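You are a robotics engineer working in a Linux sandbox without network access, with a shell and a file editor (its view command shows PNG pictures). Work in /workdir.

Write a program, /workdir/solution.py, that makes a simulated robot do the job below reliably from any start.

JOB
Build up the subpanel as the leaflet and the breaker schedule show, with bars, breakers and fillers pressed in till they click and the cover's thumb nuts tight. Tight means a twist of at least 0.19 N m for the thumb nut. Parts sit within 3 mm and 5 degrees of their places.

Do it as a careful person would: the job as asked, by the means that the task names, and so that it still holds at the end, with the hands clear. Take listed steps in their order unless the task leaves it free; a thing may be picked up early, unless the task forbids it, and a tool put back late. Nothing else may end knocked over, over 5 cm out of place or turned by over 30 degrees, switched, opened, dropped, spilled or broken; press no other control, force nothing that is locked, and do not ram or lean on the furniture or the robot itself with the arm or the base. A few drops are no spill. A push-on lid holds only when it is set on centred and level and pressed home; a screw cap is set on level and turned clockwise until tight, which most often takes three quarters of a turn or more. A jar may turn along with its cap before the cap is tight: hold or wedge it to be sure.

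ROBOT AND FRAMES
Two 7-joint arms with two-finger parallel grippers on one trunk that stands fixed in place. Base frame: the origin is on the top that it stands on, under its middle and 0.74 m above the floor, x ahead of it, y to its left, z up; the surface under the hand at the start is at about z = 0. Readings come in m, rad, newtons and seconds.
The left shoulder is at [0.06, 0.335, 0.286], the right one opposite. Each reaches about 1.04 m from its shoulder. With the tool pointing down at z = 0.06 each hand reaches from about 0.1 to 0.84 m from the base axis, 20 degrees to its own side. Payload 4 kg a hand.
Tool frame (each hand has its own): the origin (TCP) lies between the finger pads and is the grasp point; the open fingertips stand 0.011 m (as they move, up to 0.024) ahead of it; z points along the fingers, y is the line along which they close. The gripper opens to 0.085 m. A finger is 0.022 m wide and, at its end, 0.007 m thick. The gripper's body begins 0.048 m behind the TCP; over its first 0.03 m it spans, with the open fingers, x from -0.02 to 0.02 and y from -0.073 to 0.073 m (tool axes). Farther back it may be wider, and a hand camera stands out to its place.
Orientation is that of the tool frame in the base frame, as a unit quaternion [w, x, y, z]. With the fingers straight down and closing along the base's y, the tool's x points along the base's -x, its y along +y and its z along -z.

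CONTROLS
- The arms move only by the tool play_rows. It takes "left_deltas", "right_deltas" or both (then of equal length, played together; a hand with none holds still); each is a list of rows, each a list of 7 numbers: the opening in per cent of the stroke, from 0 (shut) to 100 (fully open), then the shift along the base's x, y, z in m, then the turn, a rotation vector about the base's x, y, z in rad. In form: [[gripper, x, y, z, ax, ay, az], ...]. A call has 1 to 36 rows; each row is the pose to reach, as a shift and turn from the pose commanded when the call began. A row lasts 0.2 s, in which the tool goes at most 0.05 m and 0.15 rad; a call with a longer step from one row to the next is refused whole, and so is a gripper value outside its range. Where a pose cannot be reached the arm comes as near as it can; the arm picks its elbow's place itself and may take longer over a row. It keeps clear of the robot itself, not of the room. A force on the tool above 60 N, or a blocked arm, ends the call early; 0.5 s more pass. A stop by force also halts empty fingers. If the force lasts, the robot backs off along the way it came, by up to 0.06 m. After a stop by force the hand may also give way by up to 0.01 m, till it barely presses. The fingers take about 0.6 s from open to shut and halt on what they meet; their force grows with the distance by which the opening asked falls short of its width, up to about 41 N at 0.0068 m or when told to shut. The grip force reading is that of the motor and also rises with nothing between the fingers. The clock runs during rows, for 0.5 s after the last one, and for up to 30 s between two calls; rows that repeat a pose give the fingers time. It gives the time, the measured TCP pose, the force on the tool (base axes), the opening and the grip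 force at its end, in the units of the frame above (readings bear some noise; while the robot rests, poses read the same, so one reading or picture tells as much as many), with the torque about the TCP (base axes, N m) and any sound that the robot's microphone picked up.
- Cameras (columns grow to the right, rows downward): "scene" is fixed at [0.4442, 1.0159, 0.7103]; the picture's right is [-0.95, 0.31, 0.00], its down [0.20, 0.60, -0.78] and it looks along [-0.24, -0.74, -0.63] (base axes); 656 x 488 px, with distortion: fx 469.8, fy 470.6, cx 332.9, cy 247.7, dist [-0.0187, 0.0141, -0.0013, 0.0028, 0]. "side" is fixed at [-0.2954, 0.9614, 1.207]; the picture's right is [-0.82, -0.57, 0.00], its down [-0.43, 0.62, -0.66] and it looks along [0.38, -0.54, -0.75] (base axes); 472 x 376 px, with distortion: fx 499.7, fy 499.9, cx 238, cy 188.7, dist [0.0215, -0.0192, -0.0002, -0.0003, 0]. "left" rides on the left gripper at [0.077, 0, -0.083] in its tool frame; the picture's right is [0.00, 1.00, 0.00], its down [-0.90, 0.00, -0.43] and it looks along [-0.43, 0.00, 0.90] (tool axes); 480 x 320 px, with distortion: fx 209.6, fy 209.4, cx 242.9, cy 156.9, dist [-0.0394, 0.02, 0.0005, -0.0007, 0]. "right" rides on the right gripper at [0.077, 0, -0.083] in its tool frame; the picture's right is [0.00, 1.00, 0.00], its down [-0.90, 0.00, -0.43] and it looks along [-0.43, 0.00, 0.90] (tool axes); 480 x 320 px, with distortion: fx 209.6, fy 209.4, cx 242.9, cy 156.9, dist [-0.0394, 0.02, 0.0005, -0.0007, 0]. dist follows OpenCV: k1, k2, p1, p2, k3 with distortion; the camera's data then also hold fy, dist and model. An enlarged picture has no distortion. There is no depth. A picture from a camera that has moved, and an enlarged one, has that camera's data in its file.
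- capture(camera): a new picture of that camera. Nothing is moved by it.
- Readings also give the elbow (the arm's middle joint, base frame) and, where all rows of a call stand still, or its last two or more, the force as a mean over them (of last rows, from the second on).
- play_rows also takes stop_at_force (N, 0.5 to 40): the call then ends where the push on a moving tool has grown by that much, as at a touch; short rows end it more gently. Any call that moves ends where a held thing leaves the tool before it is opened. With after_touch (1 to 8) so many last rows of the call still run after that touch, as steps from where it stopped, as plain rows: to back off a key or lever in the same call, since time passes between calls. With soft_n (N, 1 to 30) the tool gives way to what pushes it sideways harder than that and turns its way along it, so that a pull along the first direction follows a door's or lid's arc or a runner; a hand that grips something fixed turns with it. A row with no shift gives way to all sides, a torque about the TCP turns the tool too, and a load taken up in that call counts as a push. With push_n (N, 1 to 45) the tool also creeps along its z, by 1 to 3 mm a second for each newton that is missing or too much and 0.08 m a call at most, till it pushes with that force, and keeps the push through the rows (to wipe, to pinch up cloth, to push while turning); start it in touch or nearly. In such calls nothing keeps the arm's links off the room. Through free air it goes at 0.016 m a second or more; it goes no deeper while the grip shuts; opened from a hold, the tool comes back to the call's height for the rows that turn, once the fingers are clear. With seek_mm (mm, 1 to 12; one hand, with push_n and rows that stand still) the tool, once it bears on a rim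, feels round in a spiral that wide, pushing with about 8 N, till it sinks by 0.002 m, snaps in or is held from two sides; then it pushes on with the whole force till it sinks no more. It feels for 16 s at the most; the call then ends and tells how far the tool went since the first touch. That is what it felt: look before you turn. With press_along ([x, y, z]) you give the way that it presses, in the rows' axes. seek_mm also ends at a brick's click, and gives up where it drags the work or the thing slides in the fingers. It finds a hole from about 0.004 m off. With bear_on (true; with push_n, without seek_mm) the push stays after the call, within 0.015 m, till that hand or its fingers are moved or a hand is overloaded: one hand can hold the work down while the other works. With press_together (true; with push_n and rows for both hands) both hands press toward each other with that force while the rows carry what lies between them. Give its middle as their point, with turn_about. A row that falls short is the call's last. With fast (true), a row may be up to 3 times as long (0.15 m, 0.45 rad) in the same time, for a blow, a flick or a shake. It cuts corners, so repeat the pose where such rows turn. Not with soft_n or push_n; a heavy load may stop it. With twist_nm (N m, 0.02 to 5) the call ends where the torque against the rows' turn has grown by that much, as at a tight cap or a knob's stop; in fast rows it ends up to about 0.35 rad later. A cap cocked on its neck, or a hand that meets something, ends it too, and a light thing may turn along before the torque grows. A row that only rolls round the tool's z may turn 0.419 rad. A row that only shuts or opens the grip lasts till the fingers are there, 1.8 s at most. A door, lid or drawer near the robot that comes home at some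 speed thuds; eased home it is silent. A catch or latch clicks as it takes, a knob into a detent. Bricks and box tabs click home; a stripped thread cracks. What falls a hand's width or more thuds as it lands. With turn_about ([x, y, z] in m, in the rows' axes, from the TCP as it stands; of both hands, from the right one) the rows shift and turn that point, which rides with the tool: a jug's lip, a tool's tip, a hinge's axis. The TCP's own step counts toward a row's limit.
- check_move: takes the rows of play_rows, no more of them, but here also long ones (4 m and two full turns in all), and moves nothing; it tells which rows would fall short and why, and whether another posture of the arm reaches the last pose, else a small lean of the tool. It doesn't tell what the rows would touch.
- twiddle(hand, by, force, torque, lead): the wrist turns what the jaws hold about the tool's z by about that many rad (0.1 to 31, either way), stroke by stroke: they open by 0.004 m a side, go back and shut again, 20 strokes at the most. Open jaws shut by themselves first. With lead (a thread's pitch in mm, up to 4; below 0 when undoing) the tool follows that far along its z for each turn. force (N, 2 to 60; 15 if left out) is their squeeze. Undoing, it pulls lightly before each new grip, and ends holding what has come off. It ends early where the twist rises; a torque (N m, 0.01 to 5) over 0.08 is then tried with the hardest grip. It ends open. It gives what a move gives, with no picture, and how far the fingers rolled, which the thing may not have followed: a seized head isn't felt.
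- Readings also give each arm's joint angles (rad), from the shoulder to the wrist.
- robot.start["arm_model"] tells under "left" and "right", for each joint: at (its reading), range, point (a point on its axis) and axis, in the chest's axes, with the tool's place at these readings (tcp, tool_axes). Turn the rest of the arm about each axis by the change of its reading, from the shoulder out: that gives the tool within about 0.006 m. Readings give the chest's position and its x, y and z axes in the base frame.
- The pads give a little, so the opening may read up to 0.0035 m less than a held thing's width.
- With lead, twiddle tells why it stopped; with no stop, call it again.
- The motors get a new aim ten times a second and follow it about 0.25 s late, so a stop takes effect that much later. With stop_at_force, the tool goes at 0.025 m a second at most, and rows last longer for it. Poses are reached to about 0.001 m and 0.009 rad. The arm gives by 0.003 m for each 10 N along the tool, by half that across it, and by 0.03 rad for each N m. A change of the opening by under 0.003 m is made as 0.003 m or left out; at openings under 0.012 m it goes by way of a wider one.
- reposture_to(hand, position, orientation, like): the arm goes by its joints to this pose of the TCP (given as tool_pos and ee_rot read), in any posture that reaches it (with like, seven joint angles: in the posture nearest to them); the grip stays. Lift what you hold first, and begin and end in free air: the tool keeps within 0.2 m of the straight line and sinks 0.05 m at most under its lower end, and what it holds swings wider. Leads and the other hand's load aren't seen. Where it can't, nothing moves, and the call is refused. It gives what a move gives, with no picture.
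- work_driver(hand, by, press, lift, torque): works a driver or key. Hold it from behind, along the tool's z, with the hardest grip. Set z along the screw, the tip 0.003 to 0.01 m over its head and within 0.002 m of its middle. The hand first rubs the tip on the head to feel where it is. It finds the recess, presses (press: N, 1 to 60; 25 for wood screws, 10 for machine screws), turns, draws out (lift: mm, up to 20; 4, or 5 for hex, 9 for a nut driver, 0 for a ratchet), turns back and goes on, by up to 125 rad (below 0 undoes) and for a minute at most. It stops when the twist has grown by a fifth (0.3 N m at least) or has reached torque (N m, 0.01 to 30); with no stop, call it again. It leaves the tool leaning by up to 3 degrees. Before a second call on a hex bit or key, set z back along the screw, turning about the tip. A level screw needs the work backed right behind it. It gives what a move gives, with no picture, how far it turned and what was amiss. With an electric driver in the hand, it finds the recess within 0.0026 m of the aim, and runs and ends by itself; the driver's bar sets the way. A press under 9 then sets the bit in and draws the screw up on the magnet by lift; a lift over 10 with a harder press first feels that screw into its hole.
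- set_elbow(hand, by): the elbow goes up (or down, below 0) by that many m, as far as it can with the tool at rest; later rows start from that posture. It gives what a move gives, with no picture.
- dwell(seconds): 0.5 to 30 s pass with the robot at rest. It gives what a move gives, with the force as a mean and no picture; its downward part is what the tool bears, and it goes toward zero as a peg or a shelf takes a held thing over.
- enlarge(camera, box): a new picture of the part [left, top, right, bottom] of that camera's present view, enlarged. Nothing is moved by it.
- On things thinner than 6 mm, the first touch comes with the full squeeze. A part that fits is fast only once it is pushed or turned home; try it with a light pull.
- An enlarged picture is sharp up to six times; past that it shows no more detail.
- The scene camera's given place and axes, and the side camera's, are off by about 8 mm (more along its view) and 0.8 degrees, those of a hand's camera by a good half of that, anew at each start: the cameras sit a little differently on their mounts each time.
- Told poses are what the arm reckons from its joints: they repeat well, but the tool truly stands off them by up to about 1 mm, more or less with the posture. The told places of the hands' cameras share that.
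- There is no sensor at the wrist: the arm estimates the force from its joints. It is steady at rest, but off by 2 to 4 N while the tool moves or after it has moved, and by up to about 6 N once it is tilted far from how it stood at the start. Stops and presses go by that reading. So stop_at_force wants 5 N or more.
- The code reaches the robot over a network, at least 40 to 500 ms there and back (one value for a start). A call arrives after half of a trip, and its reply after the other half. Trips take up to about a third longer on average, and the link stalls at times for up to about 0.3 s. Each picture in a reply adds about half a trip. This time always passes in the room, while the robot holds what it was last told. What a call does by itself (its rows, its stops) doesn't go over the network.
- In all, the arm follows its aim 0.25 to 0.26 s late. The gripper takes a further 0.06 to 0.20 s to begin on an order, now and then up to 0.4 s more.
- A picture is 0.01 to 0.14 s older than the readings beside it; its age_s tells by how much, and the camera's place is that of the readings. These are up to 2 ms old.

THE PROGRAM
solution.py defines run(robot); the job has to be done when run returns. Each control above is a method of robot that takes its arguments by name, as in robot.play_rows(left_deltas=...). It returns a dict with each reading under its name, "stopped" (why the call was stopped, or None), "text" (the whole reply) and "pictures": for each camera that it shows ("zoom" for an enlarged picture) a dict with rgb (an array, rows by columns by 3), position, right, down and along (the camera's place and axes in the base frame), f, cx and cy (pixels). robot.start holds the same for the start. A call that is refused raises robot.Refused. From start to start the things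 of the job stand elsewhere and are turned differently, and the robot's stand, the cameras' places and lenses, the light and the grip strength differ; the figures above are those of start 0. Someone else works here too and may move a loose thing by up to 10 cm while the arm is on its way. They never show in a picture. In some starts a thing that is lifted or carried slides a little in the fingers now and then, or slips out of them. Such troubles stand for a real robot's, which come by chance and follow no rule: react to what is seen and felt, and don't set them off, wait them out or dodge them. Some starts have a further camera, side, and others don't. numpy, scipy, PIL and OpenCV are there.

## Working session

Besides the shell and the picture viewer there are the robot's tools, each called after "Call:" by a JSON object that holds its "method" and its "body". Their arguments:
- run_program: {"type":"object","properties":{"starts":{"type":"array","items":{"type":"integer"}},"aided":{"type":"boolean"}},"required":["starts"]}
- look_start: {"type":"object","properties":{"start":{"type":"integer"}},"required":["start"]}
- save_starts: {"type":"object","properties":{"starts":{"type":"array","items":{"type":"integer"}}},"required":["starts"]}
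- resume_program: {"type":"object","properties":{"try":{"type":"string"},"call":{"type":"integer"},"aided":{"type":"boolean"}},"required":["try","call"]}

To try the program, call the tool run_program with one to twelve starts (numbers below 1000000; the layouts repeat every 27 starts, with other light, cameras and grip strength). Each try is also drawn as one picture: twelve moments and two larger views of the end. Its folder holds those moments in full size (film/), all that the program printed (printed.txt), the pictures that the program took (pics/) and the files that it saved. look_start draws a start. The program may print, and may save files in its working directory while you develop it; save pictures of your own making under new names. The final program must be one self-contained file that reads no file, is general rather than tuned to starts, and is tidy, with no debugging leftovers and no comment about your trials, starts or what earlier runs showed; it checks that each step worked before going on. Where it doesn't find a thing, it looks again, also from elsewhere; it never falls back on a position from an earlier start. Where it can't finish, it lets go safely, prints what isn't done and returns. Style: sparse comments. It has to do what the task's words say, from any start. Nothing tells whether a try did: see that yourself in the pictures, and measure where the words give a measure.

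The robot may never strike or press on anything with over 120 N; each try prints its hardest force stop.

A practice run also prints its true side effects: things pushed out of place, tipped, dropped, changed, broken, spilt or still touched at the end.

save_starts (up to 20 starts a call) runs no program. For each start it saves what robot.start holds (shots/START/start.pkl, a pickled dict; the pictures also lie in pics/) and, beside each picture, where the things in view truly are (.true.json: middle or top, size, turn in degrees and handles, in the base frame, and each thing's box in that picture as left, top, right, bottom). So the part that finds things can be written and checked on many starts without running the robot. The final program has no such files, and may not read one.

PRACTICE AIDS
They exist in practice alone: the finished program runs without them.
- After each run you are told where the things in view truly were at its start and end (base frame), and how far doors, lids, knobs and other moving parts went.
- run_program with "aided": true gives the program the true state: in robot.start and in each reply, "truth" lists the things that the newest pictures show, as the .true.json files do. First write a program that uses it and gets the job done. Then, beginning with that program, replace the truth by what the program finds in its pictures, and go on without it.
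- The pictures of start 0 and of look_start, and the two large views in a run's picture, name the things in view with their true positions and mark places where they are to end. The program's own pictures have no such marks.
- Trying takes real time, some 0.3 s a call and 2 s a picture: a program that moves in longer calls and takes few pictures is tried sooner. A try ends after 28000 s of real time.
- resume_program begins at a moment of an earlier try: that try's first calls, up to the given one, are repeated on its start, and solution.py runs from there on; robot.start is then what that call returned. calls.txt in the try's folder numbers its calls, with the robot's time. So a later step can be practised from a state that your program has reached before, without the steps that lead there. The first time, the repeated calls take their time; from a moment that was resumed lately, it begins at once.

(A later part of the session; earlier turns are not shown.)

```bash
cd /workdir; cat parts/15_view* parts/16_find*
```

```text
# ---------------------------------------------------------------- pictures

def ramp(value, low, high):
    return np.clip((value - low) / (high - low), 0, 1)


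def disc(radius):
    return cv2.getStructuringElement(cv2.MORPH_ELLIPSE, (2 * radius + 1,) * 2)


def sample(image, uv):
    uv = uv.astype(np.float32)
    if uv.size == 0:
        return np.zeros(uv.shape[:-1] + image.shape[2:])
    values = cv2.remap(image, uv.reshape(len(uv), -1, 2), None, cv2.INTER_LINEAR, None, cv2.BORDER_REPLICATE)
    return values.reshape(uv.shape[:-1] + image.shape[2:])


class View:
    """An enlarged picture of a hand camera. Warmth, the log of red over blue, tells wood from parts."""

    def __init__(self, picture, arm):
        self.arm, self.tool, self.opening = arm, arm.tool, arm.opening
        u, _, v = np.linalg.svd(np.stack([picture[axis] for axis in ('right', 'down', 'along')], 1))
        self.told = pose(u @ v, picture['position'])
        self.focal, self.middle = picture['f'], np.array([picture['cx'], picture['cy']])
        rgb = picture['rgb'].astype(np.float32)
        self.size = np.array(rgb.shape[1::-1])
        red, green, blue = np.log(cv2.GaussianBlur(rgb, (0, 0), 1) + 3).transpose(2, 0, 1)
        self.brightness, self.warmth, self.greenness = (red + green + blue) / 3, red - blue, green - (red + blue) / 2
        tint = np.log((rgb[..., :1] + 10) / (rgb[..., 2:] + 10))
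        self.edge_image = cv2.GaussianBlur(np.dstack([16 * np.sqrt(rgb + 4), 60 * tint]), (0, 0), 0.8)

    @property
    def camera(self):
        return self.told @ self.arm.camera_error

    @cached_property
    def foreground(self):
        warmth, greenness = self.warmth - self.arm.wood[1], self.greenness - self.arm.wood[2]
        dark = ramp(self.arm.wood[0] - self.brightness, 0.3, 0.8)
        mask = np.maximum.reduce([ramp(0.1 * dark - warmth, 0.14, 0.26), ramp(warmth, 0.28, 0.42),
                                  ramp(np.abs(greenness), 0.08, 0.14)]).astype(np.float32)
        return cv2.morphologyEx(mask, cv2.MORPH_CLOSE, np.ones((3, 3)))

    def slopes(self, radius):
        """How well an edge across each of eight directions is borne out within radius of each pixel."""
        du, dv = (cv2.Sobel(self.edge_image, -1, *order) / 8 for order in ((1, 0), (0, 1)))
        maps = [ramp(np.linalg.norm(du * np.cos(a) + dv * np.sin(a), axis=2), 2, 12)
                for a in np.arange(8, dtype=np.float32) * np.pi / 8]
        return np.array([cv2.GaussianBlur(cv2.dilate(image, disc(int(radius))), (0, 0), 1 + 0.4 * radius)
                         for image in maps])

    def project(self, points):
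        local = apply(inverse(self.camera), points)
        return self.middle + self.focal * local[..., :2] / np.maximum(local[..., 2:], 0.005)

    def shows(self, points, border=3):
        uv = self.project(points)
        return ((uv > border) & (uv < self.size - border - 1)).all(-1)

    def on_plane(self, image, height, outside):
        """The image as it lies on the level plane at that height."""
        lens = np.array([[self.focal, 0, self.middle[0]], [0, self.focal, self.middle[1]], [0, 0, 1]])
        cells = np.array([[0, CELL, TABLE.low[0]], [CELL, 0, TABLE.low[1]], [0, 0, height], [0, 0, 1]])
        matrix = lens @ inverse(self.camera)[:3] @ cells
        return cv2.warpPerspective(image, matrix, TABLE.shape[::-1], None, cv2.INTER_LINEAR | cv2.WARP_INVERSE_MAP,
                                   cv2.BORDER_CONSTANT, outside)

    def silhouette(self, things, grow):
        mask = np.zeros(self.size[::-1], np.uint8)
        for shape, T in things:
            if self.shows(apply(T, shape.corners), -20).any():
                for solid in shape.solids:
                    outline = cv2.convexHull(np.round(self.project(apply(T, solid))).astype(np.int32))
                    cv2.fillConvexPoly(mask, outline, 1)
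        return cv2.dilate(mask, disc(grow)) > 0

    def in_sight(self, points, blockers):
        keep = self.shows(points)
        for other, place in [(finger_shape(round(self.opening / MM)), self.tool), *blockers]:
            local = inverse(place)
            keep[keep] = ~other.hides(apply(local, points[keep]), apply(local, self.camera[:3, 3]), 0.7 * MM)
        return keep

    def open_edges(self, shape, T, blockers=()):
        """Indices of the shape's edge points in plain sight, and which of them lie on an outline."""
        seen, outline = shape.visible_edges(apply(inverse(T), self.camera[:3, 3]))
        keep = self.in_sight(apply(T, shape.points[seen]), blockers)
        return seen[keep], outline[keep]

    def normals(self, points, tangents):
        uv = self.project(points)
        along = unit(self.project(points + 0.1 * MM * tangents) - uv + 1e-9)
        return uv, along[:, ::-1] * (1, -1)

    def nearest_edges(self, uv, normals, radius):
        """How far along each normal the picture's best edge lies, and how strong it is."""
        steps = np.arange(-radius - 1, radius + 1.01, 0.5)
        line, across = uv[:, None] + steps[:, None] * normals[:, None], normals[:, None, ::-1] * (1, -1)
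        profile = np.mean([sample(self.edge_image, line + k * across) for k in (-1.5, 0, 1.5)], 0)
        slope = np.linalg.norm(profile[:, 2:] - profile[:, :-2], axis=2)
        before, here, after, steps = slope[:, :-2], slope[:, 1:-1], slope[:, 2:], steps[2:-2]
        merit = np.where((here >= before) & (here > after), here * np.exp(-(steps / radius) ** 2), 0)
        best = np.arange(len(uv)), merit.argmax(1)
        curve = np.minimum(before[best] - 2 * here[best] + after[best], -1e-6)
        offsets = steps[best[1]] + np.clip(0.25 * (before[best] - after[best]) / curve, -0.5, 0.5)
        return offsets, np.where(merit[best] > 0, here[best], 0)


# support is the share of the shape's edges that the pictures bear out; evidence grows with their length.
Fit = namedtuple('Fit', 'pose support evidence information')


def fit(shape, T, views, spread, search, axes=np.eye(3), blockers=(), lead=0):
    """Moves the shape from T onto the pictures' edges.

    spread tells how far T may be off along and about the axes, search how far away edges are looked for.
    """
    basis = np.kron(np.eye(2), axes)
    prior = basis @ np.diag(np.asarray(spread, float) ** -2) @ basis.T
    first, matches, information = T @ pose(p=shape.centre), np.zeros(1), prior
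    T = shifted(T, lead)
    for k, share in enumerate((1, 0.7, 0.45, 0.25, 0.12, 0.05, 0.05)):
        if k in (0, 3):
            seen = [(view, *view.open_edges(shape, T, blockers)) for view in views]
            seen = [entry for entry in seen if len(entry[1]) > 5]
        if not seen:
            break
        centre, terms = apply(T, shape.centre), []
        for view, indices, outline in seen:
            points = apply(T, shape.points[indices])
            uv, normals = view.normals(points, shape.tangents[indices] @ T[:3, :3].T)
            local = apply(inverse(view.camera), points)
            pixel = local[:, 2].mean() / view.focal
            radius, blur = max(2, round(share * search / pixel)), max(0.8, 0.25 * MM / pixel)
            offsets, strength = view.nearest_edges(uv, normals, radius)
            rate = np.c_[normals, -(normals * local[:, :2]).sum(1) / local[:, 2]] * view.focal / local[:, 2:]
            rate = rate @ view.camera[:3, :3].T
            weight = ramp(strength, 2.5, 10) * np.where(outline, 1, 0.6) * min(1, 40 / len(uv)) / blur ** 2
            terms.append(np.c_[rate, np.cross(points - centre, rate), offsets, weight, strength,
                               np.tile([max(0.3 * radius, 0.75 * blur), blur], (len(uv), 1))])
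        terms = np.vstack(terms)
        rates, (offsets, weight, strength, scale, blur) = terms[:, :6], terms[:, 6:].T
        drift, step = step_between(first, T @ pose(p=shape.centre)), np.zeros(6)
        for _ in range(5):
            weighted = rates.T * weight / (1 + ((offsets - rates @ step) / scale) ** 2)
            information = weighted @ rates + prior
            step = np.linalg.solve(information, weighted @ offsets - prior @ drift)
        T = nudged(T, step, centre)
        matches = (np.abs(offsets - rates @ step) < blur) * ramp(strength, 2, 5)
    return Fit(T, float(matches.mean()), (matches - 0.3).sum(), information)


def likeliest(expected, *others):
    """The expected fit, unless another one is clearly better."""
    best = max(others, key=lambda found: found.evidence)
    return best if best.evidence > 1.1 * expected.evidence + 10 else expected


def search_fit(shape, T, view, spread, reach, blockers=()):
    """A fit for when T may be off by up to reach: it is begun from the best shifts in the picture."""
    indices, _ = view.open_edges(shape, T, blockers)
    uv, normals = view.normals(apply(T, shape.points[indices]), shape.tangents[indices] @ T[:3, :3].T)
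    directions = np.round(np.arctan2(normals[:, 1], normals[:, 0]) * 8 / np.pi).astype(int) % 8
    pixel = abs(apply(inverse(view.camera), apply(T, shape.centre))[2]) / view.focal
    steps = np.linspace(-reach, reach, 25) / pixel
    shifts = np.stack(np.meshgrid(steps, steps), -1)
    u, v = np.moveaxis(np.clip(np.round(uv + shifts[:, :, None]).astype(int), 0, view.size - 1), -1, 0)
    scores = view.slopes(min(6, 0.3 * (steps[1] - steps[0])))[directions, v, u].sum(2)
    peaks = scores == cv2.dilate(scores, np.ones((3, 3)))
    moves = shifts[peaks][np.argsort(-scores[peaks])[:3]] * pixel @ view.camera[:3, :2].T
    return max((fit(shape, T, [view], spread, 0.003, blockers=blockers, lead=move) for move in moves),
               key=lambda found: found.evidence)


def refit(shape, T, view, near, far, reach, blockers=()):
    """A fit with the spread near, unless one with the spread far is clearly better."""
    close = fit(shape, T, [view], near, 0.002, blockers=blockers)
    return close if close.support > 0.85 else likeliest(close, search_fit(shape, T, view, far, reach, blockers))


def outline_match(shape, T, views, blockers=()):
    """Near 1 where the shape's outline parts foreground from wood. Low down, a part may mirror the wood."""
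    terms = []
    for view in views:
        indices, outline = view.open_edges(shape, T, blockers)
        indices, eye = indices[outline], view.camera[:3, 3]
        points = apply(T, shape.points[indices])
        out = unit(np.cross(shape.tangents[indices] @ T[:3, :3].T, points - eye))
        out *= np.sign((out * ((shape.n1 + shape.n2)[indices] @ T[:3, :3].T)).sum(1))[:, None]
        inset = np.maximum(2 * MM, 3 * np.linalg.norm(points - eye, axis=1, keepdims=True) / view.focal)
        within, beyond = points - inset * out, points + 2.5 * MM * out
        tests = [(beyond, shape, T)] + [(p, *blocker) for p in (within, beyond) for blocker in blockers]
        free = ~np.any([other.hides(apply(inverse(place), eye + 1.5 * (p - eye)), apply(inverse(place), eye))
                        for p, other, place in tests], 0)
        inside, outside = (sample(view.foreground, view.project(p[free])) for p in (within, beyond))
        terms.append(np.maximum(inside, 0.6 * ramp(points[free, 2], 0.006, 0.002)) - outside)
    terms = np.concatenate(terms + [[]])
    return terms.sum() / (len(terms) + 5)


def tone(views, shape, T, ranges, blockers):
    """Brightness, warmth and greenness against the wood's, of the faces of a block of the shape (mm)."""
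    low, high = np.array(ranges, float).T * MM
    spots = np.array(list(itertools.product((0.3, 0.4, 0.6, 0.7), repeat=3)))
    values, weights = [], []
    for view, axis, side in itertools.product(views, range(3), (0, 1)):
        points = low + (high - low) * np.unique(np.where(np.arange(3) == axis, side, spots), axis=0)
        normal, eye = np.eye(3)[axis] * (2 * side - 1), apply(inverse(T), view.camera[:3, 3])
        points = points[~shape.hides(points + 0.5 * MM * normal, eye) & view.in_sight(apply(T, points), blockers)]
        facing, uv = unit(eye - low) @ normal, view.project(apply(T, points))
        if facing > 0.3 and len(points):
            values.append(np.median([sample(image, uv) for image in (view.brightness, view.warmth, view.greenness)], 1)
                          - view.arm.wood)
            weights.append(len(points) * facing ** 2 * (1.3 + T[2, :3] @ normal) ** 2)
    return np.average(values, 0, weights) if values else np.full(3, np.nan)


def wood_tone(views):
    pixels = np.vstack([np.dstack([view.brightness, view.warmth, view.greenness])[::4, ::4].reshape(-1, 3)
                        for view in views])
    return np.median(pixels[pixels[:, 1] > np.percentile(pixels[:, 1], 8) + 0.3], 0)
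# ---------------------------------------------------------------- finding things

CELL = 0.002
ON_TABLE = (0.02, 0.02, 0.0004, 0.003, 0.003, 0.5)
SURE, LIKELY = 1.35, 0.9
# Brightness of the body, warmth and greenness of the toggle.
BREAKERS = {'single': {'10 A breaker': (0.5, 0.5, 0.2), '15 A breaker': (0.1, -1, -0.1),
                       '20 A breaker': (-0.8, -0.38, -0.05)},
            'double': {'30 A breaker': (0.1, -0.38, -0.05), '60 A breaker': (-0.8, 0.5, -0.4)}}
KINDS = {'cable entry': 'entry', 'neutral bar': 'bar', 'ground bar': 'bar', 'cover': 'cover', 'filler': 'filler',
         'thumb nut': 'nut', **{name: kind for kind in BREAKERS for name in BREAKERS[kind]}}


class Grid:
    """Square cells on the table; rows run along x and columns along y."""

    def __init__(self, low, high):
        self.low = np.array(low[:2], float)
        self.shape = tuple(int(n) for n in np.round((np.array(high[:2]) - self.low) / CELL) + 1)

    def cells(self, points):
        return tuple(np.clip(np.round((points[..., :2] - self.low) / CELL).astype(int), 0,
                             np.array(self.shape) - 1).T)

    def point(self, row, column):
        return np.r_[self.low + CELL * np.array([row, column]), 0]

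    def paint(self, solids, value=1, image=None):
        image = np.zeros(self.shape, np.uint8) if image is None else image
        for solid in solids:
            outline = cv2.convexHull(np.round(16 * (solid[:, 1::-1] - self.low[::-1]) / CELL).astype(np.int32))
            cv2.fillConvexPoly(image, outline, float(value), shift=4)
        return image


TABLE = Grid((-0.14, -1.2), (0.8, 0.8))
Rest = namedtuple('Rest', 'kind up height')
USUAL_RESTS = [Rest('cover', Z, 0.003), Rest('double', X, 0.05), Rest('double', Z, 0.045),
               Rest('single', X, 0.0248), Rest('single', Z, 0.045), Rest('bar', X, 0.011), Rest('bar', Z, 0.016),
               Rest('entry', Z, 0.0337), Rest('filler', Z, 0.0083), Rest('nut', Z, 0.015)]
ODD_RESTS = [Rest('entry', Y, 0.0132), Rest('entry', X, 0.038), Rest('double', Y, 0.076), Rest('single', Y, 0.076)]


def resting(kind, up, place=(0, 0), yaw=0.0):
    """The pose of a part on the table with its own direction up pointing upward and its middle over place."""
    R = turn(yaw * Z) @ frame(unit(Y - up * up[1]) if abs(up[1]) < 0.9 else Z, up).T
    shape = SHAPES[kind]
    return pose(R, np.r_[np.asarray(place)[:2] - (R @ shape.centre)[:2], -(shape.corners @ R[2]).min()])


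def stencil(solids, height, rim):
    """Offsets in cells of points on the solids that reach height, and of points in a rim around them all."""
    half = int(np.abs(np.vstack(solids)[:, :2]).max() / CELL) + rim + 2
    grid = Grid((-half * CELL,) * 2, (half * CELL,) * 2)
    whole, top = (grid.paint(s for s in solids if s[:, 2].max() > level) for level in (-1, height - 2 * MM))
    zones = cv2.erode(top, disc(1)), cv2.dilate(whole, disc(rim)) - whole
    return [np.random.default_rng(0).permutation(np.argwhere(zone))[:200] - half for zone in zones]


def best_matches(inside, outside, stencils, where, least):
    """(score, row, column, stencil number) wherever a stencil covers inside well with its rim off outside."""
    everywhere, width = np.flatnonzero(where & (np.indices(where.shape).sum(0) % 2 == 0)), where.shape[1]
    hits = []
    for k, zones in enumerate(stencils):
        cells, (inner, rim) = everywhere, (zone @ (width, 1) for zone in zones)
        for count, doubt in ((8, 0.25), (32, 0.12), (200, 0)):
            scores = (inside.take(inner[:count, None] + cells, mode='clip').mean(0)
                      - outside.take(rim[:count, None] + cells, mode='clip').mean(0))
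            cells, scores = cells[scores > least - doubt], scores[scores > least - doubt]
        hits.append(np.c_[scores, cells // width, cells % width, np.full(len(cells), k)])
    hits = np.vstack(hits)
    matches = []
    while len(hits) and len(matches) < 200:
        best = hits[hits[:, 0].argmax()]
        matches.append((best[0], *best[1:].astype(int)))
        apart = np.abs(hits - best)
        hits = hits[(apart[:, 1:3].max(1) > 7) | (np.minimum(apart[:, 3], len(stencils) - apart[:, 3]) > 3)]
    return matches


def find_box(views):
    """The box is known by its twelve copper strips."""
    copper = np.max([view.on_plane(ramp(view.warmth - view.arm.wood[1], 0.1, 0.3).astype(np.float32), 0.015, 0)
                     for view in views], 0)
    strips = [block((x - 5, x + 5), (y - 16, y + 16), [0]) * MM for x, y in STRIPS]
    yaws = np.arange(-180, 0, 5) * DEG
    stencils = [stencil([strip @ turn(yaw * Z).T for strip in strips], 0, 14) for yaw in yaws]
    fits = []
    for _, row, column, k in best_matches(copper, copper, stencils, cv2.blur(copper, (70, 70)) > 0.08, 0.25)[:3]:
        for yaw in (yaws[k], yaws[k] + np.pi):
            T = pose(turn(yaw * Z), TABLE.point(row, column))
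            nearest = min(views, key=lambda view: np.linalg.norm(view.project(T[:3, 3]) - view.size / 2))
            fits.append(search_fit(BOX, T, nearest, (0.02, 0.02, 0.005, 0.01, 0.01, 0.1), 0.02))
    return max(fits, key=lambda found: found.support, default=None)


def footprints(things):
    return TABLE.paint(apply(T, shape.corners) for shape, T in things)


def candidates(views, rest, area, known):
    """(score, kind, pose) wherever the outline of a part in this rest matches the foreground."""
    kind, up, height = rest
    shape = SHAPES[kind]
    full = 1 if kind == 'nut' else 180 if abs(up[2]) == 1 else 360
    yaws = np.arange(0, full, 4 if kind == 'cover' else 10) * DEG
    stencils = [stencil([apply(resting(kind, up, yaw=yaw), solid) for solid in shape.solids], height, 4)
                for yaw in yaws]
    top = np.nan_to_num(np.fmin.reduce([view.on_plane(view.foreground, height, np.nan) for view in views]))
    solid = unknown = 1 - cv2.dilate(known, disc(3)).astype(np.float32)
    for view, z in itertools.product(views, np.linspace(0, height, int(height / 0.012) + 2)):
        solid = np.minimum(solid, view.on_plane(view.foreground, z, 1))
    around = cv2.blur(solid, (2 * int(1.3 * shape.radius / CELL) + 5,) * 2)
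    where = (cv2.dilate(top, disc(1)) > 0.7) & (around < 0.75) & area & (known == 0)
    return [(score, kind, resting(kind, up, TABLE.point(row, column), yaws[k] + flip))
            for score, row, column, k in best_matches(top, 0.7 * solid + 0.3 * top * unknown, stencils, where, 0.5)
            for flip in (0, np.pi)[:1 + (kind == 'cover')]]


def neighbours(shape, T, things):
    return [(other, place) for other, place in things
            if np.linalg.norm(place[:3, 3] - T[:3, 3]) < other.radius + shape.radius + 0.03]


def confirm(kind, T, views, others, name=None):
    """The part as fitted from T; a real one in plain sight scores over SURE."""
    shape = SHAPES[kind]
    near = [view for view in views if view.shows(apply(T, shape.corners)).mean() > 0.5]
    blockers = neighbours(shape, T, others)
    T, support, *_ = fit(shape, T, near, ON_TABLE, 0.005, blockers=blockers)
    score = outline_match(shape, T, near, blockers) + support
    if name is None and score > LIKELY:
        name = name_of(kind, T, near, blockers)
    return Part(kind, name, T, score if name else 0)


def name_of(kind, T, views, blockers):
    """What the part is by its colours, or None where they rule it out."""
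    shape = SHAPES[kind]
    if kind in BREAKERS:
        wide = PITCH / 2 * (kind == 'double')
        body = tone(views, shape, T, ((-12.4 - wide, 12.4 + wide), (-38, 38), (6, 45)), blockers)
        toggle = tone(views, shape, T, ((-4.5 - wide, 4.5 + wide), (-3.9, 3.9), (60, 70.7)), blockers)
        colours = np.r_[body[0], toggle[1:]]
        return min(BREAKERS[kind], key=lambda name: np.nansum(((colours - BREAKERS[kind][name]) * (0.6, 1, 2)) ** 2))
    if kind == 'bar':
        brightness, _, greenness = tone(views, shape, T, ((-7, 7), (-50, 50), (1.5, 16)), blockers)
        return 'ground bar' if greenness > 0.12 else 'neutral bar' if brightness > -0.5 else None
    if kind == 'nut':
        _, warmth, greenness = tone(views, shape, T, ((-12, 12), (-12, 12), (5, 15)), blockers)
        return 'thumb nut' if warmth > 0.15 and greenness > 0.07 else None
    return {'entry': 'cable entry', 'filler': 'filler', 'cover': 'cover'}[kind]


class Part:
    def __init__(self, kind, name, T, score):
        self.kind, self.name, self.pose, self.score, self.shape = kind, name, T, score, SHAPES[kind]

    @property
    def centre(self):
        return apply(self.pose, self.shape.centre)


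def find_parts(views, rests, area, taken, wanted, credible):
    """The parts that the views show in the area, clear of the taken (shape, pose) pairs.

    wanted counts them by name; credible tells whether to believe in one that is not sure.
    """
    wanted, taken, known, found, doubtful = Counter(wanted), list(taken), footprints(taken), [], []

    def is_open(kind, T):
        return (any(count > 0 and KINDS[name] == kind for name, count in wanted.items())
                and not known[TABLE.cells(apply(T, SHAPES[kind].centre))])

    def accept(part):
        if wanted[part.name] > 0 and is_open(part.kind, part.pose):
            wanted[part.name] -= 1
            found.append(part)
            taken.append((part.shape, part.pose))
            TABLE.paint([apply(part.pose, part.shape.corners)], 1, known)

    kinds = {KINDS[name] for name in +wanted}
    options = [entry for rest in rests if rest.kind in kinds for entry in candidates(views, rest, area, known)]
    for _, kind, T in sorted(options, key=lambda entry: -entry[0]):
        if is_open(kind, T):
            part = confirm(kind, T, views, taken)
            if part.score > SURE:
                accept(part)
            elif part.score > LIKELY and credible(part):
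                doubtful.append(part)
    for part in sorted(doubtful, key=lambda part: -part.score):
        accept(part)
    return found
```

```bash
cd /workdir; cat parts/20_arm* parts/25_calib* parts/30_table* parts/45_steps*
```

```text
# ---------------------------------------------------------------- arms

STROKE = 0.085
CAMERA_MOUNT = pose(frame(np.array([-0.9027, 0, -0.4303]), np.array([-0.4303, 0, 0.9027])),
                    (0.0769, 0, -0.0828))
WIDE = (90, 0, 390, 200)
AIM = CAMERA_MOUNT[:3, :3] @ unit(np.array([0, -0.27, 1]))
JOINT_LOW = np.array([-2.1, -0.9, -1, 0.4, -3, -0.9, -2.9])
JOINT_HIGH = np.array([2.1, 1.6, 1, 2.55, 3, 1.98, 2.9])


def tool_axes(yaw, tilt=0.0, toward=0.0):
    """Fingers down with the camera on the side yaw, then leant by tilt with the wrist toward that heading."""
    return turn(tilt * heading(toward + np.pi / 2)) @ frame(heading(yaw - np.pi / 2), -Z)


def viewpoint(target, R, distance):
    return pose(R, target - R @ (CAMERA_MOUNT[:3, 3] + distance * AIM))


class Arm:
    """One arm with its gripper and camera. It is planned for with the elbow straight up."""

    def __init__(self, robot, name, readings):
        self.robot, self.name, self.readings = robot, name, readings
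        model = robot.start['arm_model'][name]
        chest = pose(np.array(robot.start['chest axes']).T, robot.start['chest position'])
        joints = apply(chest, np.array(model['point']))
        tcp = apply(chest, np.array(model['tcp']))
        self.shoulder = np.r_[joints[0, :2], joints[1, 2]]
        self.lengths = np.linalg.norm(np.diff([joints[1], joints[3], joints[5], tcp], axis=0), axis=1)
        self.side = np.sign(self.shoulder[1])
        sense = np.sign(model['axis'][0][2])
        self.senses = np.array([sense, 1, -sense, 1, -sense, 1, -sense])
        lens = robot.start['pictures'][name]
        self.focal, self.middle = lens['f'], np.array([lens['cx'], lens['cy']])
        self.camera_error, self.wood, self.box = np.eye(4), None, None
        self.grip, self.parked, self.load, self.heard = STROKE, False, None, ''

    def read(self, name):
        return np.array(self.readings[f'{self.name}_{name}'], float)

    @property
    def tool(self):
        w, x, y, z = self.read('ee_rot')
        return pose(Rotation.from_quat([x, y, z, w]).as_matrix(), self.read('tool_pos'))

    @property
    def opening(self):
        return float(self.read('grip_width'))

    @property
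    def joints(self):
        return self.read('joint angles') * self.senses

    def bend(self, p, z):
        """The first six joints for a TCP at p pointing along z, and the tool's axes with the wrist untwisted."""
        upper, fore, hand = self.lengths
        dx, dy, dz = p - hand * z - self.shoulder
        cosine = (dx * dx + dy * dy + dz * dz - upper ** 2 - fore ** 2) / (2 * upper * fore)
        elbow = np.arccos(min(1, max(-1, cosine)))
        swing = np.arctan2(dy, dx)
        lift = (np.arctan2(np.hypot(dx, dy), dz)
                - np.arctan2(fore * np.sin(elbow), upper + fore * np.cos(elbow)))
        forearm = turn(swing * Z) @ turn((lift + elbow) * Y)
        u = z @ forearm
        roll, pitch = np.arctan2(u[1], u[0]), np.arccos(min(1, max(-1, u[2])))
        if abs(roll) > 1.9:
            roll, pitch = wrap(roll + np.pi), -pitch
        link = forearm @ turn(roll * Z) @ turn(pitch * Y) @ turn((np.pi - roll) * Z)
        return np.array([swing, lift, 0, elbow, roll, pitch]), link

    def posture(self, T):
        angles, link = self.bend(T[:3, 3], T[:3, 2])
        x = T[:3, 0] @ link
        return np.r_[angles, wrap(np.arctan2(x[1], x[0]) - angles[4])]

    def slack(self, T):
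        """The least distance of a joint from its working range's end; below 0 is out of reach."""
        angles = self.posture(T)
        return min((angles - JOINT_LOW).min(), ((JOINT_HIGH - angles) * (1, 1, 1, 3, 1, 1, 1)).min())

    def arc(self, stops):
        """Poses through the stops that swing about the shoulder and keep the last joint in range."""
        wrists = np.array([T[:3, 3] - self.lengths[2] * T[:3, 2] - self.shoulder for T in stops])
        swings, radii = np.arctan2(wrists[:, 1], wrists[:, 0]), np.hypot(wrists[:, 0], wrists[:, 1])
        nodes = np.c_[swings, radii, [T[2, 3] for T in stops], [T[:3, 2] for T in stops]]
        ahead = max(wrists[:, 0].max(), 0.3)
        first, last = (self.posture(T)[[4, 6]].sum() for T in (stops[0], stops[-1]))
        twist = self.joints[[4, 6]].sum()
        first = twist + wrap(first - twist)
        lengths = np.linalg.norm(np.diff(nodes, axis=0) * (0.5, 1, 1, 0.4, 0.4, 0.4), axis=1) + 1e-4
        marks = np.r_[0, np.cumsum(lengths)] / lengths.sum()
        path = []
        for t in np.linspace(0, 1, int(max(lengths.sum() / 0.025, abs(last - first) / 0.2)) + 2)[1:]:
            swing, radius, height, *z = (np.interp(t, marks, column) for column in nodes.T)
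            z = unit(np.array(z))
            p = self.shoulder + min(radius, ahead / max(np.cos(swing), 0.01)) * heading(swing) + self.lengths[2] * z
            p[2] = height
            path.append(pose(self.bend(p, z)[1] @ turn((first + t * (last - first)) * Z), p))
        return path

    def call(self, control, **options):
        reply = getattr(self.robot, control)(**options)
        self.readings.update((key, value) for key, value in reply.items() if key.startswith(('left_', 'right_')))
        self.heard += str(reply.get('heard') or '')
        return reply

    def rows(self, poses):
        tool, last, rows = self.tool, np.zeros(3), []
        for T in poses:
            step = step_between(tool, T)
            if np.linalg.norm(step[3:] - last) > np.pi:
                step[3:] -= 2 * np.pi * unit(step[3:])
            last = step[3:]
            rows.append([100 * self.grip / STROKE, *map(float, step)])
        return rows

    def spaced(self, path, pace):
        """The way from the present pose through path, cut into steps that fit a row."""
        limits = np.array([pace, min(0.14, pace * 4)])
        nodes = [self.tool] + list(path)
        steps = [step_between(A, B) for A, B in zip(nodes, nodes[1:])]
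        costs = [max(1e-6, (np.linalg.norm(step.reshape(2, 3), axis=1) / limits).max()) for step in steps]
        marks = np.r_[0, np.cumsum(costs)]
        poses = []
        for mark in np.linspace(0, marks[-1], int(marks[-1]) + 2)[1:]:
            k = min(np.searchsorted(marks, mark) - 1, len(steps) - 1)
            poses.append(nudged(nodes[k], steps[k] * (mark - marks[k]) / costs[k], nodes[k][:3, 3]))
        return poses

    def can_follow(self, path):
        poses = self.spaced(path, 0.045)
        poses = poses[::-1][::len(poses) // 36 + 1][::-1]
        try:
            reply = self.robot.check_move(**{f'{self.name}_deltas': self.rows(poses)})
        except self.robot.Refused:
            return False
        return 'fall short' not in reply['text']

    def follow(self, path, pace=0.04, rest=0, **options):
        """Plays the path, and gives the last reply; a stop ends it early."""
        self.parked = False
        poses = self.spaced(path, pace)
        poses += poses[-1:] * rest
        for first in range(0, len(poses), 36):
            reply = self.call('play_rows', **{f'{self.name}_deltas': self.rows(poses[first:first + 36])}, **options)
            if reply['stopped']:
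                break
        return reply

    def set_grip(self, opening):
        self.grip = min(STROKE, max(0.0, opening))
        return self.call('play_rows', **{f'{self.name}_deltas': [[100 * self.grip / STROKE] + [0.0] * 6] * 2})

    def is_at(self, T, within=0.004):
        step = step_between(self.tool, T)
        return np.linalg.norm(step[:3]) < within and np.linalg.norm(step[3:]) < 8 * within

    def is_twisted(self):
        return (np.abs(wrap(self.joints - self.posture(self.tool))) > (1, 1, 1, 1, 2.2, 1.2, 4)).any()

    def reposture(self, T):
        x, y, z, w = Rotation.from_matrix(T[:3, :3]).as_quat()
        try:
            self.call('reposture_to', hand=self.name, position=T[:3, 3].tolist(), orientation=[w, x, y, z],
                      like=(self.posture(T) * self.senses).tolist())
        except self.robot.Refused:
            pass

    def picture(self, box=WIDE):
        zoom = self.robot.enlarge(camera=self.name, box=[int(round(v)) for v in box])['pictures']['zoom']
        return View(zoom, self)

    def close_up(self, shape, T, margin):
        local = apply(inverse(self.tool @ CAMERA_MOUNT @ self.camera_error) @ T, shape.corners)
        uv = self.middle + self.focal * local[:, :2] / np.maximum(local[:, 2:], 0.02)
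        uv = np.clip(uv, 0, (480, 320))
        size = np.ptp(uv, axis=0) + 2 * margin * self.focal / max(0.05, local[:, 2].mean())
        half = np.clip(max(size[0], 1.5 * size[1]), 96, 480) * np.array([1 / 2, 1 / 3])
        middle = np.clip((uv.min(0) + uv.max(0)) / 2, half, (480, 320) - half)
        return self.picture(np.r_[middle - half, middle + half])


def is_aloft(T):
    """Whether the open hand is clear of all that can stand on the table, unseen."""
    points = apply(T, hand_shape(85).corners)
    x, y, z = points.T
    by_robot = np.hypot(x[:, None] - (0, 0.06, 0.06), y[:, None] - (0, 0.335, -0.335)).min()
    return z.min() > 0.14 and (x < np.where(z > 0.3, 0.58, 0.52)).all() and by_robot > 0.11


def calibration_poses(arm, box):
    target = apply(box, BOX.centre)
    leans = [(0, 0)] + list(itertools.product(np.array([18, 32, 46]) * DEG, np.arange(0, 360, 30) * DEG))
    options = [viewpoint(target, tool_axes(yaw * DEG, *lean), distance)
               for lean in leans for yaw in range(0, 360, 30) for distance in (0.31, 0.4)]
    options = [T for T in options if arm.slack(T) > 0.2 and is_aloft(T)]
    chosen = options[:1]
    while options and len(chosen) < 6:
        chosen.append(max(options, key=lambda T: min(
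            3 * np.linalg.norm(T[:3, 2] - C[:3, 2]) + np.linalg.norm(T[:3, 0] - C[:3, 0]) for C in chosen)))
    return sorted(chosen, key=lambda T: arm.posture(T)[6])


def calibrate(arm, views, box):
    """Sets the error of the arm's camera mount from views of the box, and gives the box's pose."""
    spread = (0.01, 0.01, 0.01, 0.02, 0.02, 0.02)
    box = shifted(box, -box[2, 3] * Z)
    for reach in (0.022, 0.006):
        sightings = []
        for view in views:
            found = search_fit(BOX, box, view, spread, reach)
            for depth in (-0.012, 0.012) * (found.support < 0.7):
                found = likeliest(found, search_fit(BOX, shifted(box, depth * view.camera[:3, 2]), view, spread, reach))
            if found.support > 0.55:
                noise = np.linalg.inv(found.information) + np.diag(np.repeat([0.4 * MM, 0.07 * DEG], 3) ** 2)
                sightings.append((view.told, inverse(view.camera) @ found.pose,
                                  np.linalg.cholesky(np.linalg.inv(noise)).T))

        def unpack(x, box=box):
            return pose(turn(x[3:6]), x[:3]), nudged(box, x[6:], box[:3, 3])

        def misfit(x):
            error, place = unpack(x)
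            terms = [weight @ step_between(place, told @ error @ seen) for told, seen, weight in sightings]
            return np.concatenate(terms + [x[:6] / np.repeat([0.01, 0.02], 3), x[6:] / spread,
                                           place[:2, 2] / 0.002])

        arm.camera_error, box = unpack(least_squares(misfit, np.zeros(12), x_scale=0.001, loss='soft_l1').x)
    return box
# ---------------------------------------------------------------- the table

class Table:
    """What stands on the table: the box with what is built into it, loose parts and other things."""

    def __init__(self, arms):
        self.box, self.built, self.parts, self.phantoms = None, BOX, [], []
        self.field = self.area = self.strange = np.ones(TABLE.shape, bool)
        self.clutter = np.zeros(TABLE.shape, np.float32)
        self.posts = [(arm.shoulder, 0.056, 0.36) for arm in arms] + [((0, 0), 0.056, 2)]

    def things(self, without=()):
        loose = [(part.shape, part.pose) for part in self.parts if part not in without]
        return [(self.built, self.box)] * (self.box is not None) + loose

    def forget(self, part):
        self.parts.remove(part)
        if part.score < SURE:
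            self.phantoms.append(part)

    def is_credible(self, part):
        return all(np.linalg.norm(part.centre - phantom.centre) > 0.02 for phantom in self.phantoms)

    def map_clutter(self, views, near=True):
        """Heights for whatever is neither wood nor a known thing; cards at the back rise toward the wall."""
        bare, odd = np.zeros((2, 2, *TABLE.shape), np.uint8)
        seen = np.zeros(TABLE.shape, bool)
        for view in views:
            mask = (view.foreground > 0.5).astype(np.float32)
            known = view.silhouette(self.things(), 5)
            mask[known & (mask > 0)] = 0.5
            for level, height in enumerate((0.01, 0.025)):
                values = view.on_plane(mask, height, np.nan)
                bare[level] += values < 0.25
                odd[level] += values > 0.75
                seen |= np.isfinite(values)
        strange = ((odd > ~self.strange) & (bare == 0)).any(0)
        self.strange = np.where(seen & near, strange, self.strange) & (cv2.dilate(footprints(self.things()), disc(5)) == 0)
        clutter = cv2.morphologyEx(self.strange.astype(np.uint8), cv2.MORPH_OPEN, disc(1))
        clutter = cv2.morphologyEx(clutter, cv2.MORPH_CLOSE, disc(9))
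        clutter = cv2.morphologyEx(clutter, cv2.MORPH_OPEN, disc(4))
        x = TABLE.low[0] + CELL * np.arange(TABLE.shape[0])[:, None]
        front = np.maximum.accumulate(np.where(clutter, -1, x), 0)
        heights = np.where(front > 0.45, np.clip(1.9 * (x - front), 0.01, 0.28), 0.04) * clutter
        wall = np.maximum(maximum_filter1d(front[-1], 250), 0.66)
        self.clutter = np.where(x > wall, 2, heights).astype(np.float32)

    def mark_out(self):
        """Parts are set down in the field, where the job's things lie, and looked for in the area around it."""
        hull = TABLE.paint([np.vstack([apply(T, shape.corners) for shape, T in self.things()])])
        beyond = CELL * cv2.distanceTransform(1 - hull, cv2.DIST_L2, 5)
        bulky = cv2.morphologyEx((self.clutter > 0).astype(np.uint8), cv2.MORPH_OPEN, np.ones((45, 45)))
        self.field, self.area = beyond < 0.02, (beyond < 0.35) & (cv2.erode(bulky, disc(4)) == 0)

    def heights(self, without=(), box=True):
        solids = [apply(T, solid) for shape, T in self.things(without)[not box:] for solid in shape.solids]
        for place, radius, height in self.posts:
            solids.append(drum(radius, 0, height, *place[:2], sides=16))
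        lifted = np.zeros_like(self.clutter)
        for solid in sorted(solids, key=lambda solid: solid[:, 2].max()):
            TABLE.paint([solid], solid[:, 2].max() + 3 * MM, lifted)
        return cv2.dilate(np.maximum(self.clutter, lifted), disc(2))

    def admits(self, shape, T):
        """Whether the shape at T keeps clear of the box and of what is in it."""
        local = inverse(self.box) @ T
        points = apply(local, shape.points)
        near = apply(inverse(local), self.built.points[self.built.points[:, 2] > 0.03])
        near = near[np.abs(near[:, :2]).max(1) < 0.06]
        return not (self.built.contains(points[points[:, 2] < 0.09]).any() or shape.contains(near).any())

    def spots(self, heights):
        """Places among the job's things, each with the radius of bare wood around it."""
        room = CELL * cv2.distanceTransform((heights == 0).astype(np.uint8), cv2.DIST_L2, 5)
        cells = 12 * np.argwhere(((room > 0.015) & self.field)[::12, ::12])
        return np.array([np.r_[TABLE.point(*cell)[:2], room[tuple(cell)]] for cell in cells]).reshape(-1, 3)


def clearance(heights, shape, T):
    points = apply(T, shape.points)
    return (points[:, 2] - heights[TABLE.cells(points)]).min()
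def slot(number):
    return (number - 2.5) * PITCH


# The leaflet's steps with the schedule: each part and its place (mm) in the box. The box's x runs
# along the rows from the left, its y toward the notches at the back.
STEPS = [('cable entry', (-NOTCH, 103.45, 27)), ('cable entry', (NOTCH, 103.45, 27)),
         ('neutral bar', (-HOLDER, 0, 3)), ('ground bar', (HOLDER, 0, 3)),
         ('60 A breaker', (slot(0.5), ROW, 15)), ('15 A breaker', (slot(2), ROW, 15)),
         ('20 A breaker', (slot(3), ROW, 15)), ('10 A breaker', (slot(4), ROW, 15)),
         ('20 A breaker', (slot(1), -ROW, 15)), ('30 A breaker', (slot(2.5), -ROW, 15)),
         ('15 A breaker', (slot(4), -ROW, 15)), ('20 A breaker', (slot(5), -ROW, 15)),
         ('cover', (0, 0, RIM)),
         ('filler', (slot(5), ROW, 57.5)), ('filler', (slot(0), -ROW, 57.5)),
         ('thumb nut', (-STUD, 0, 64)), ('thumb nut', (STUD, 0, 64))]
```

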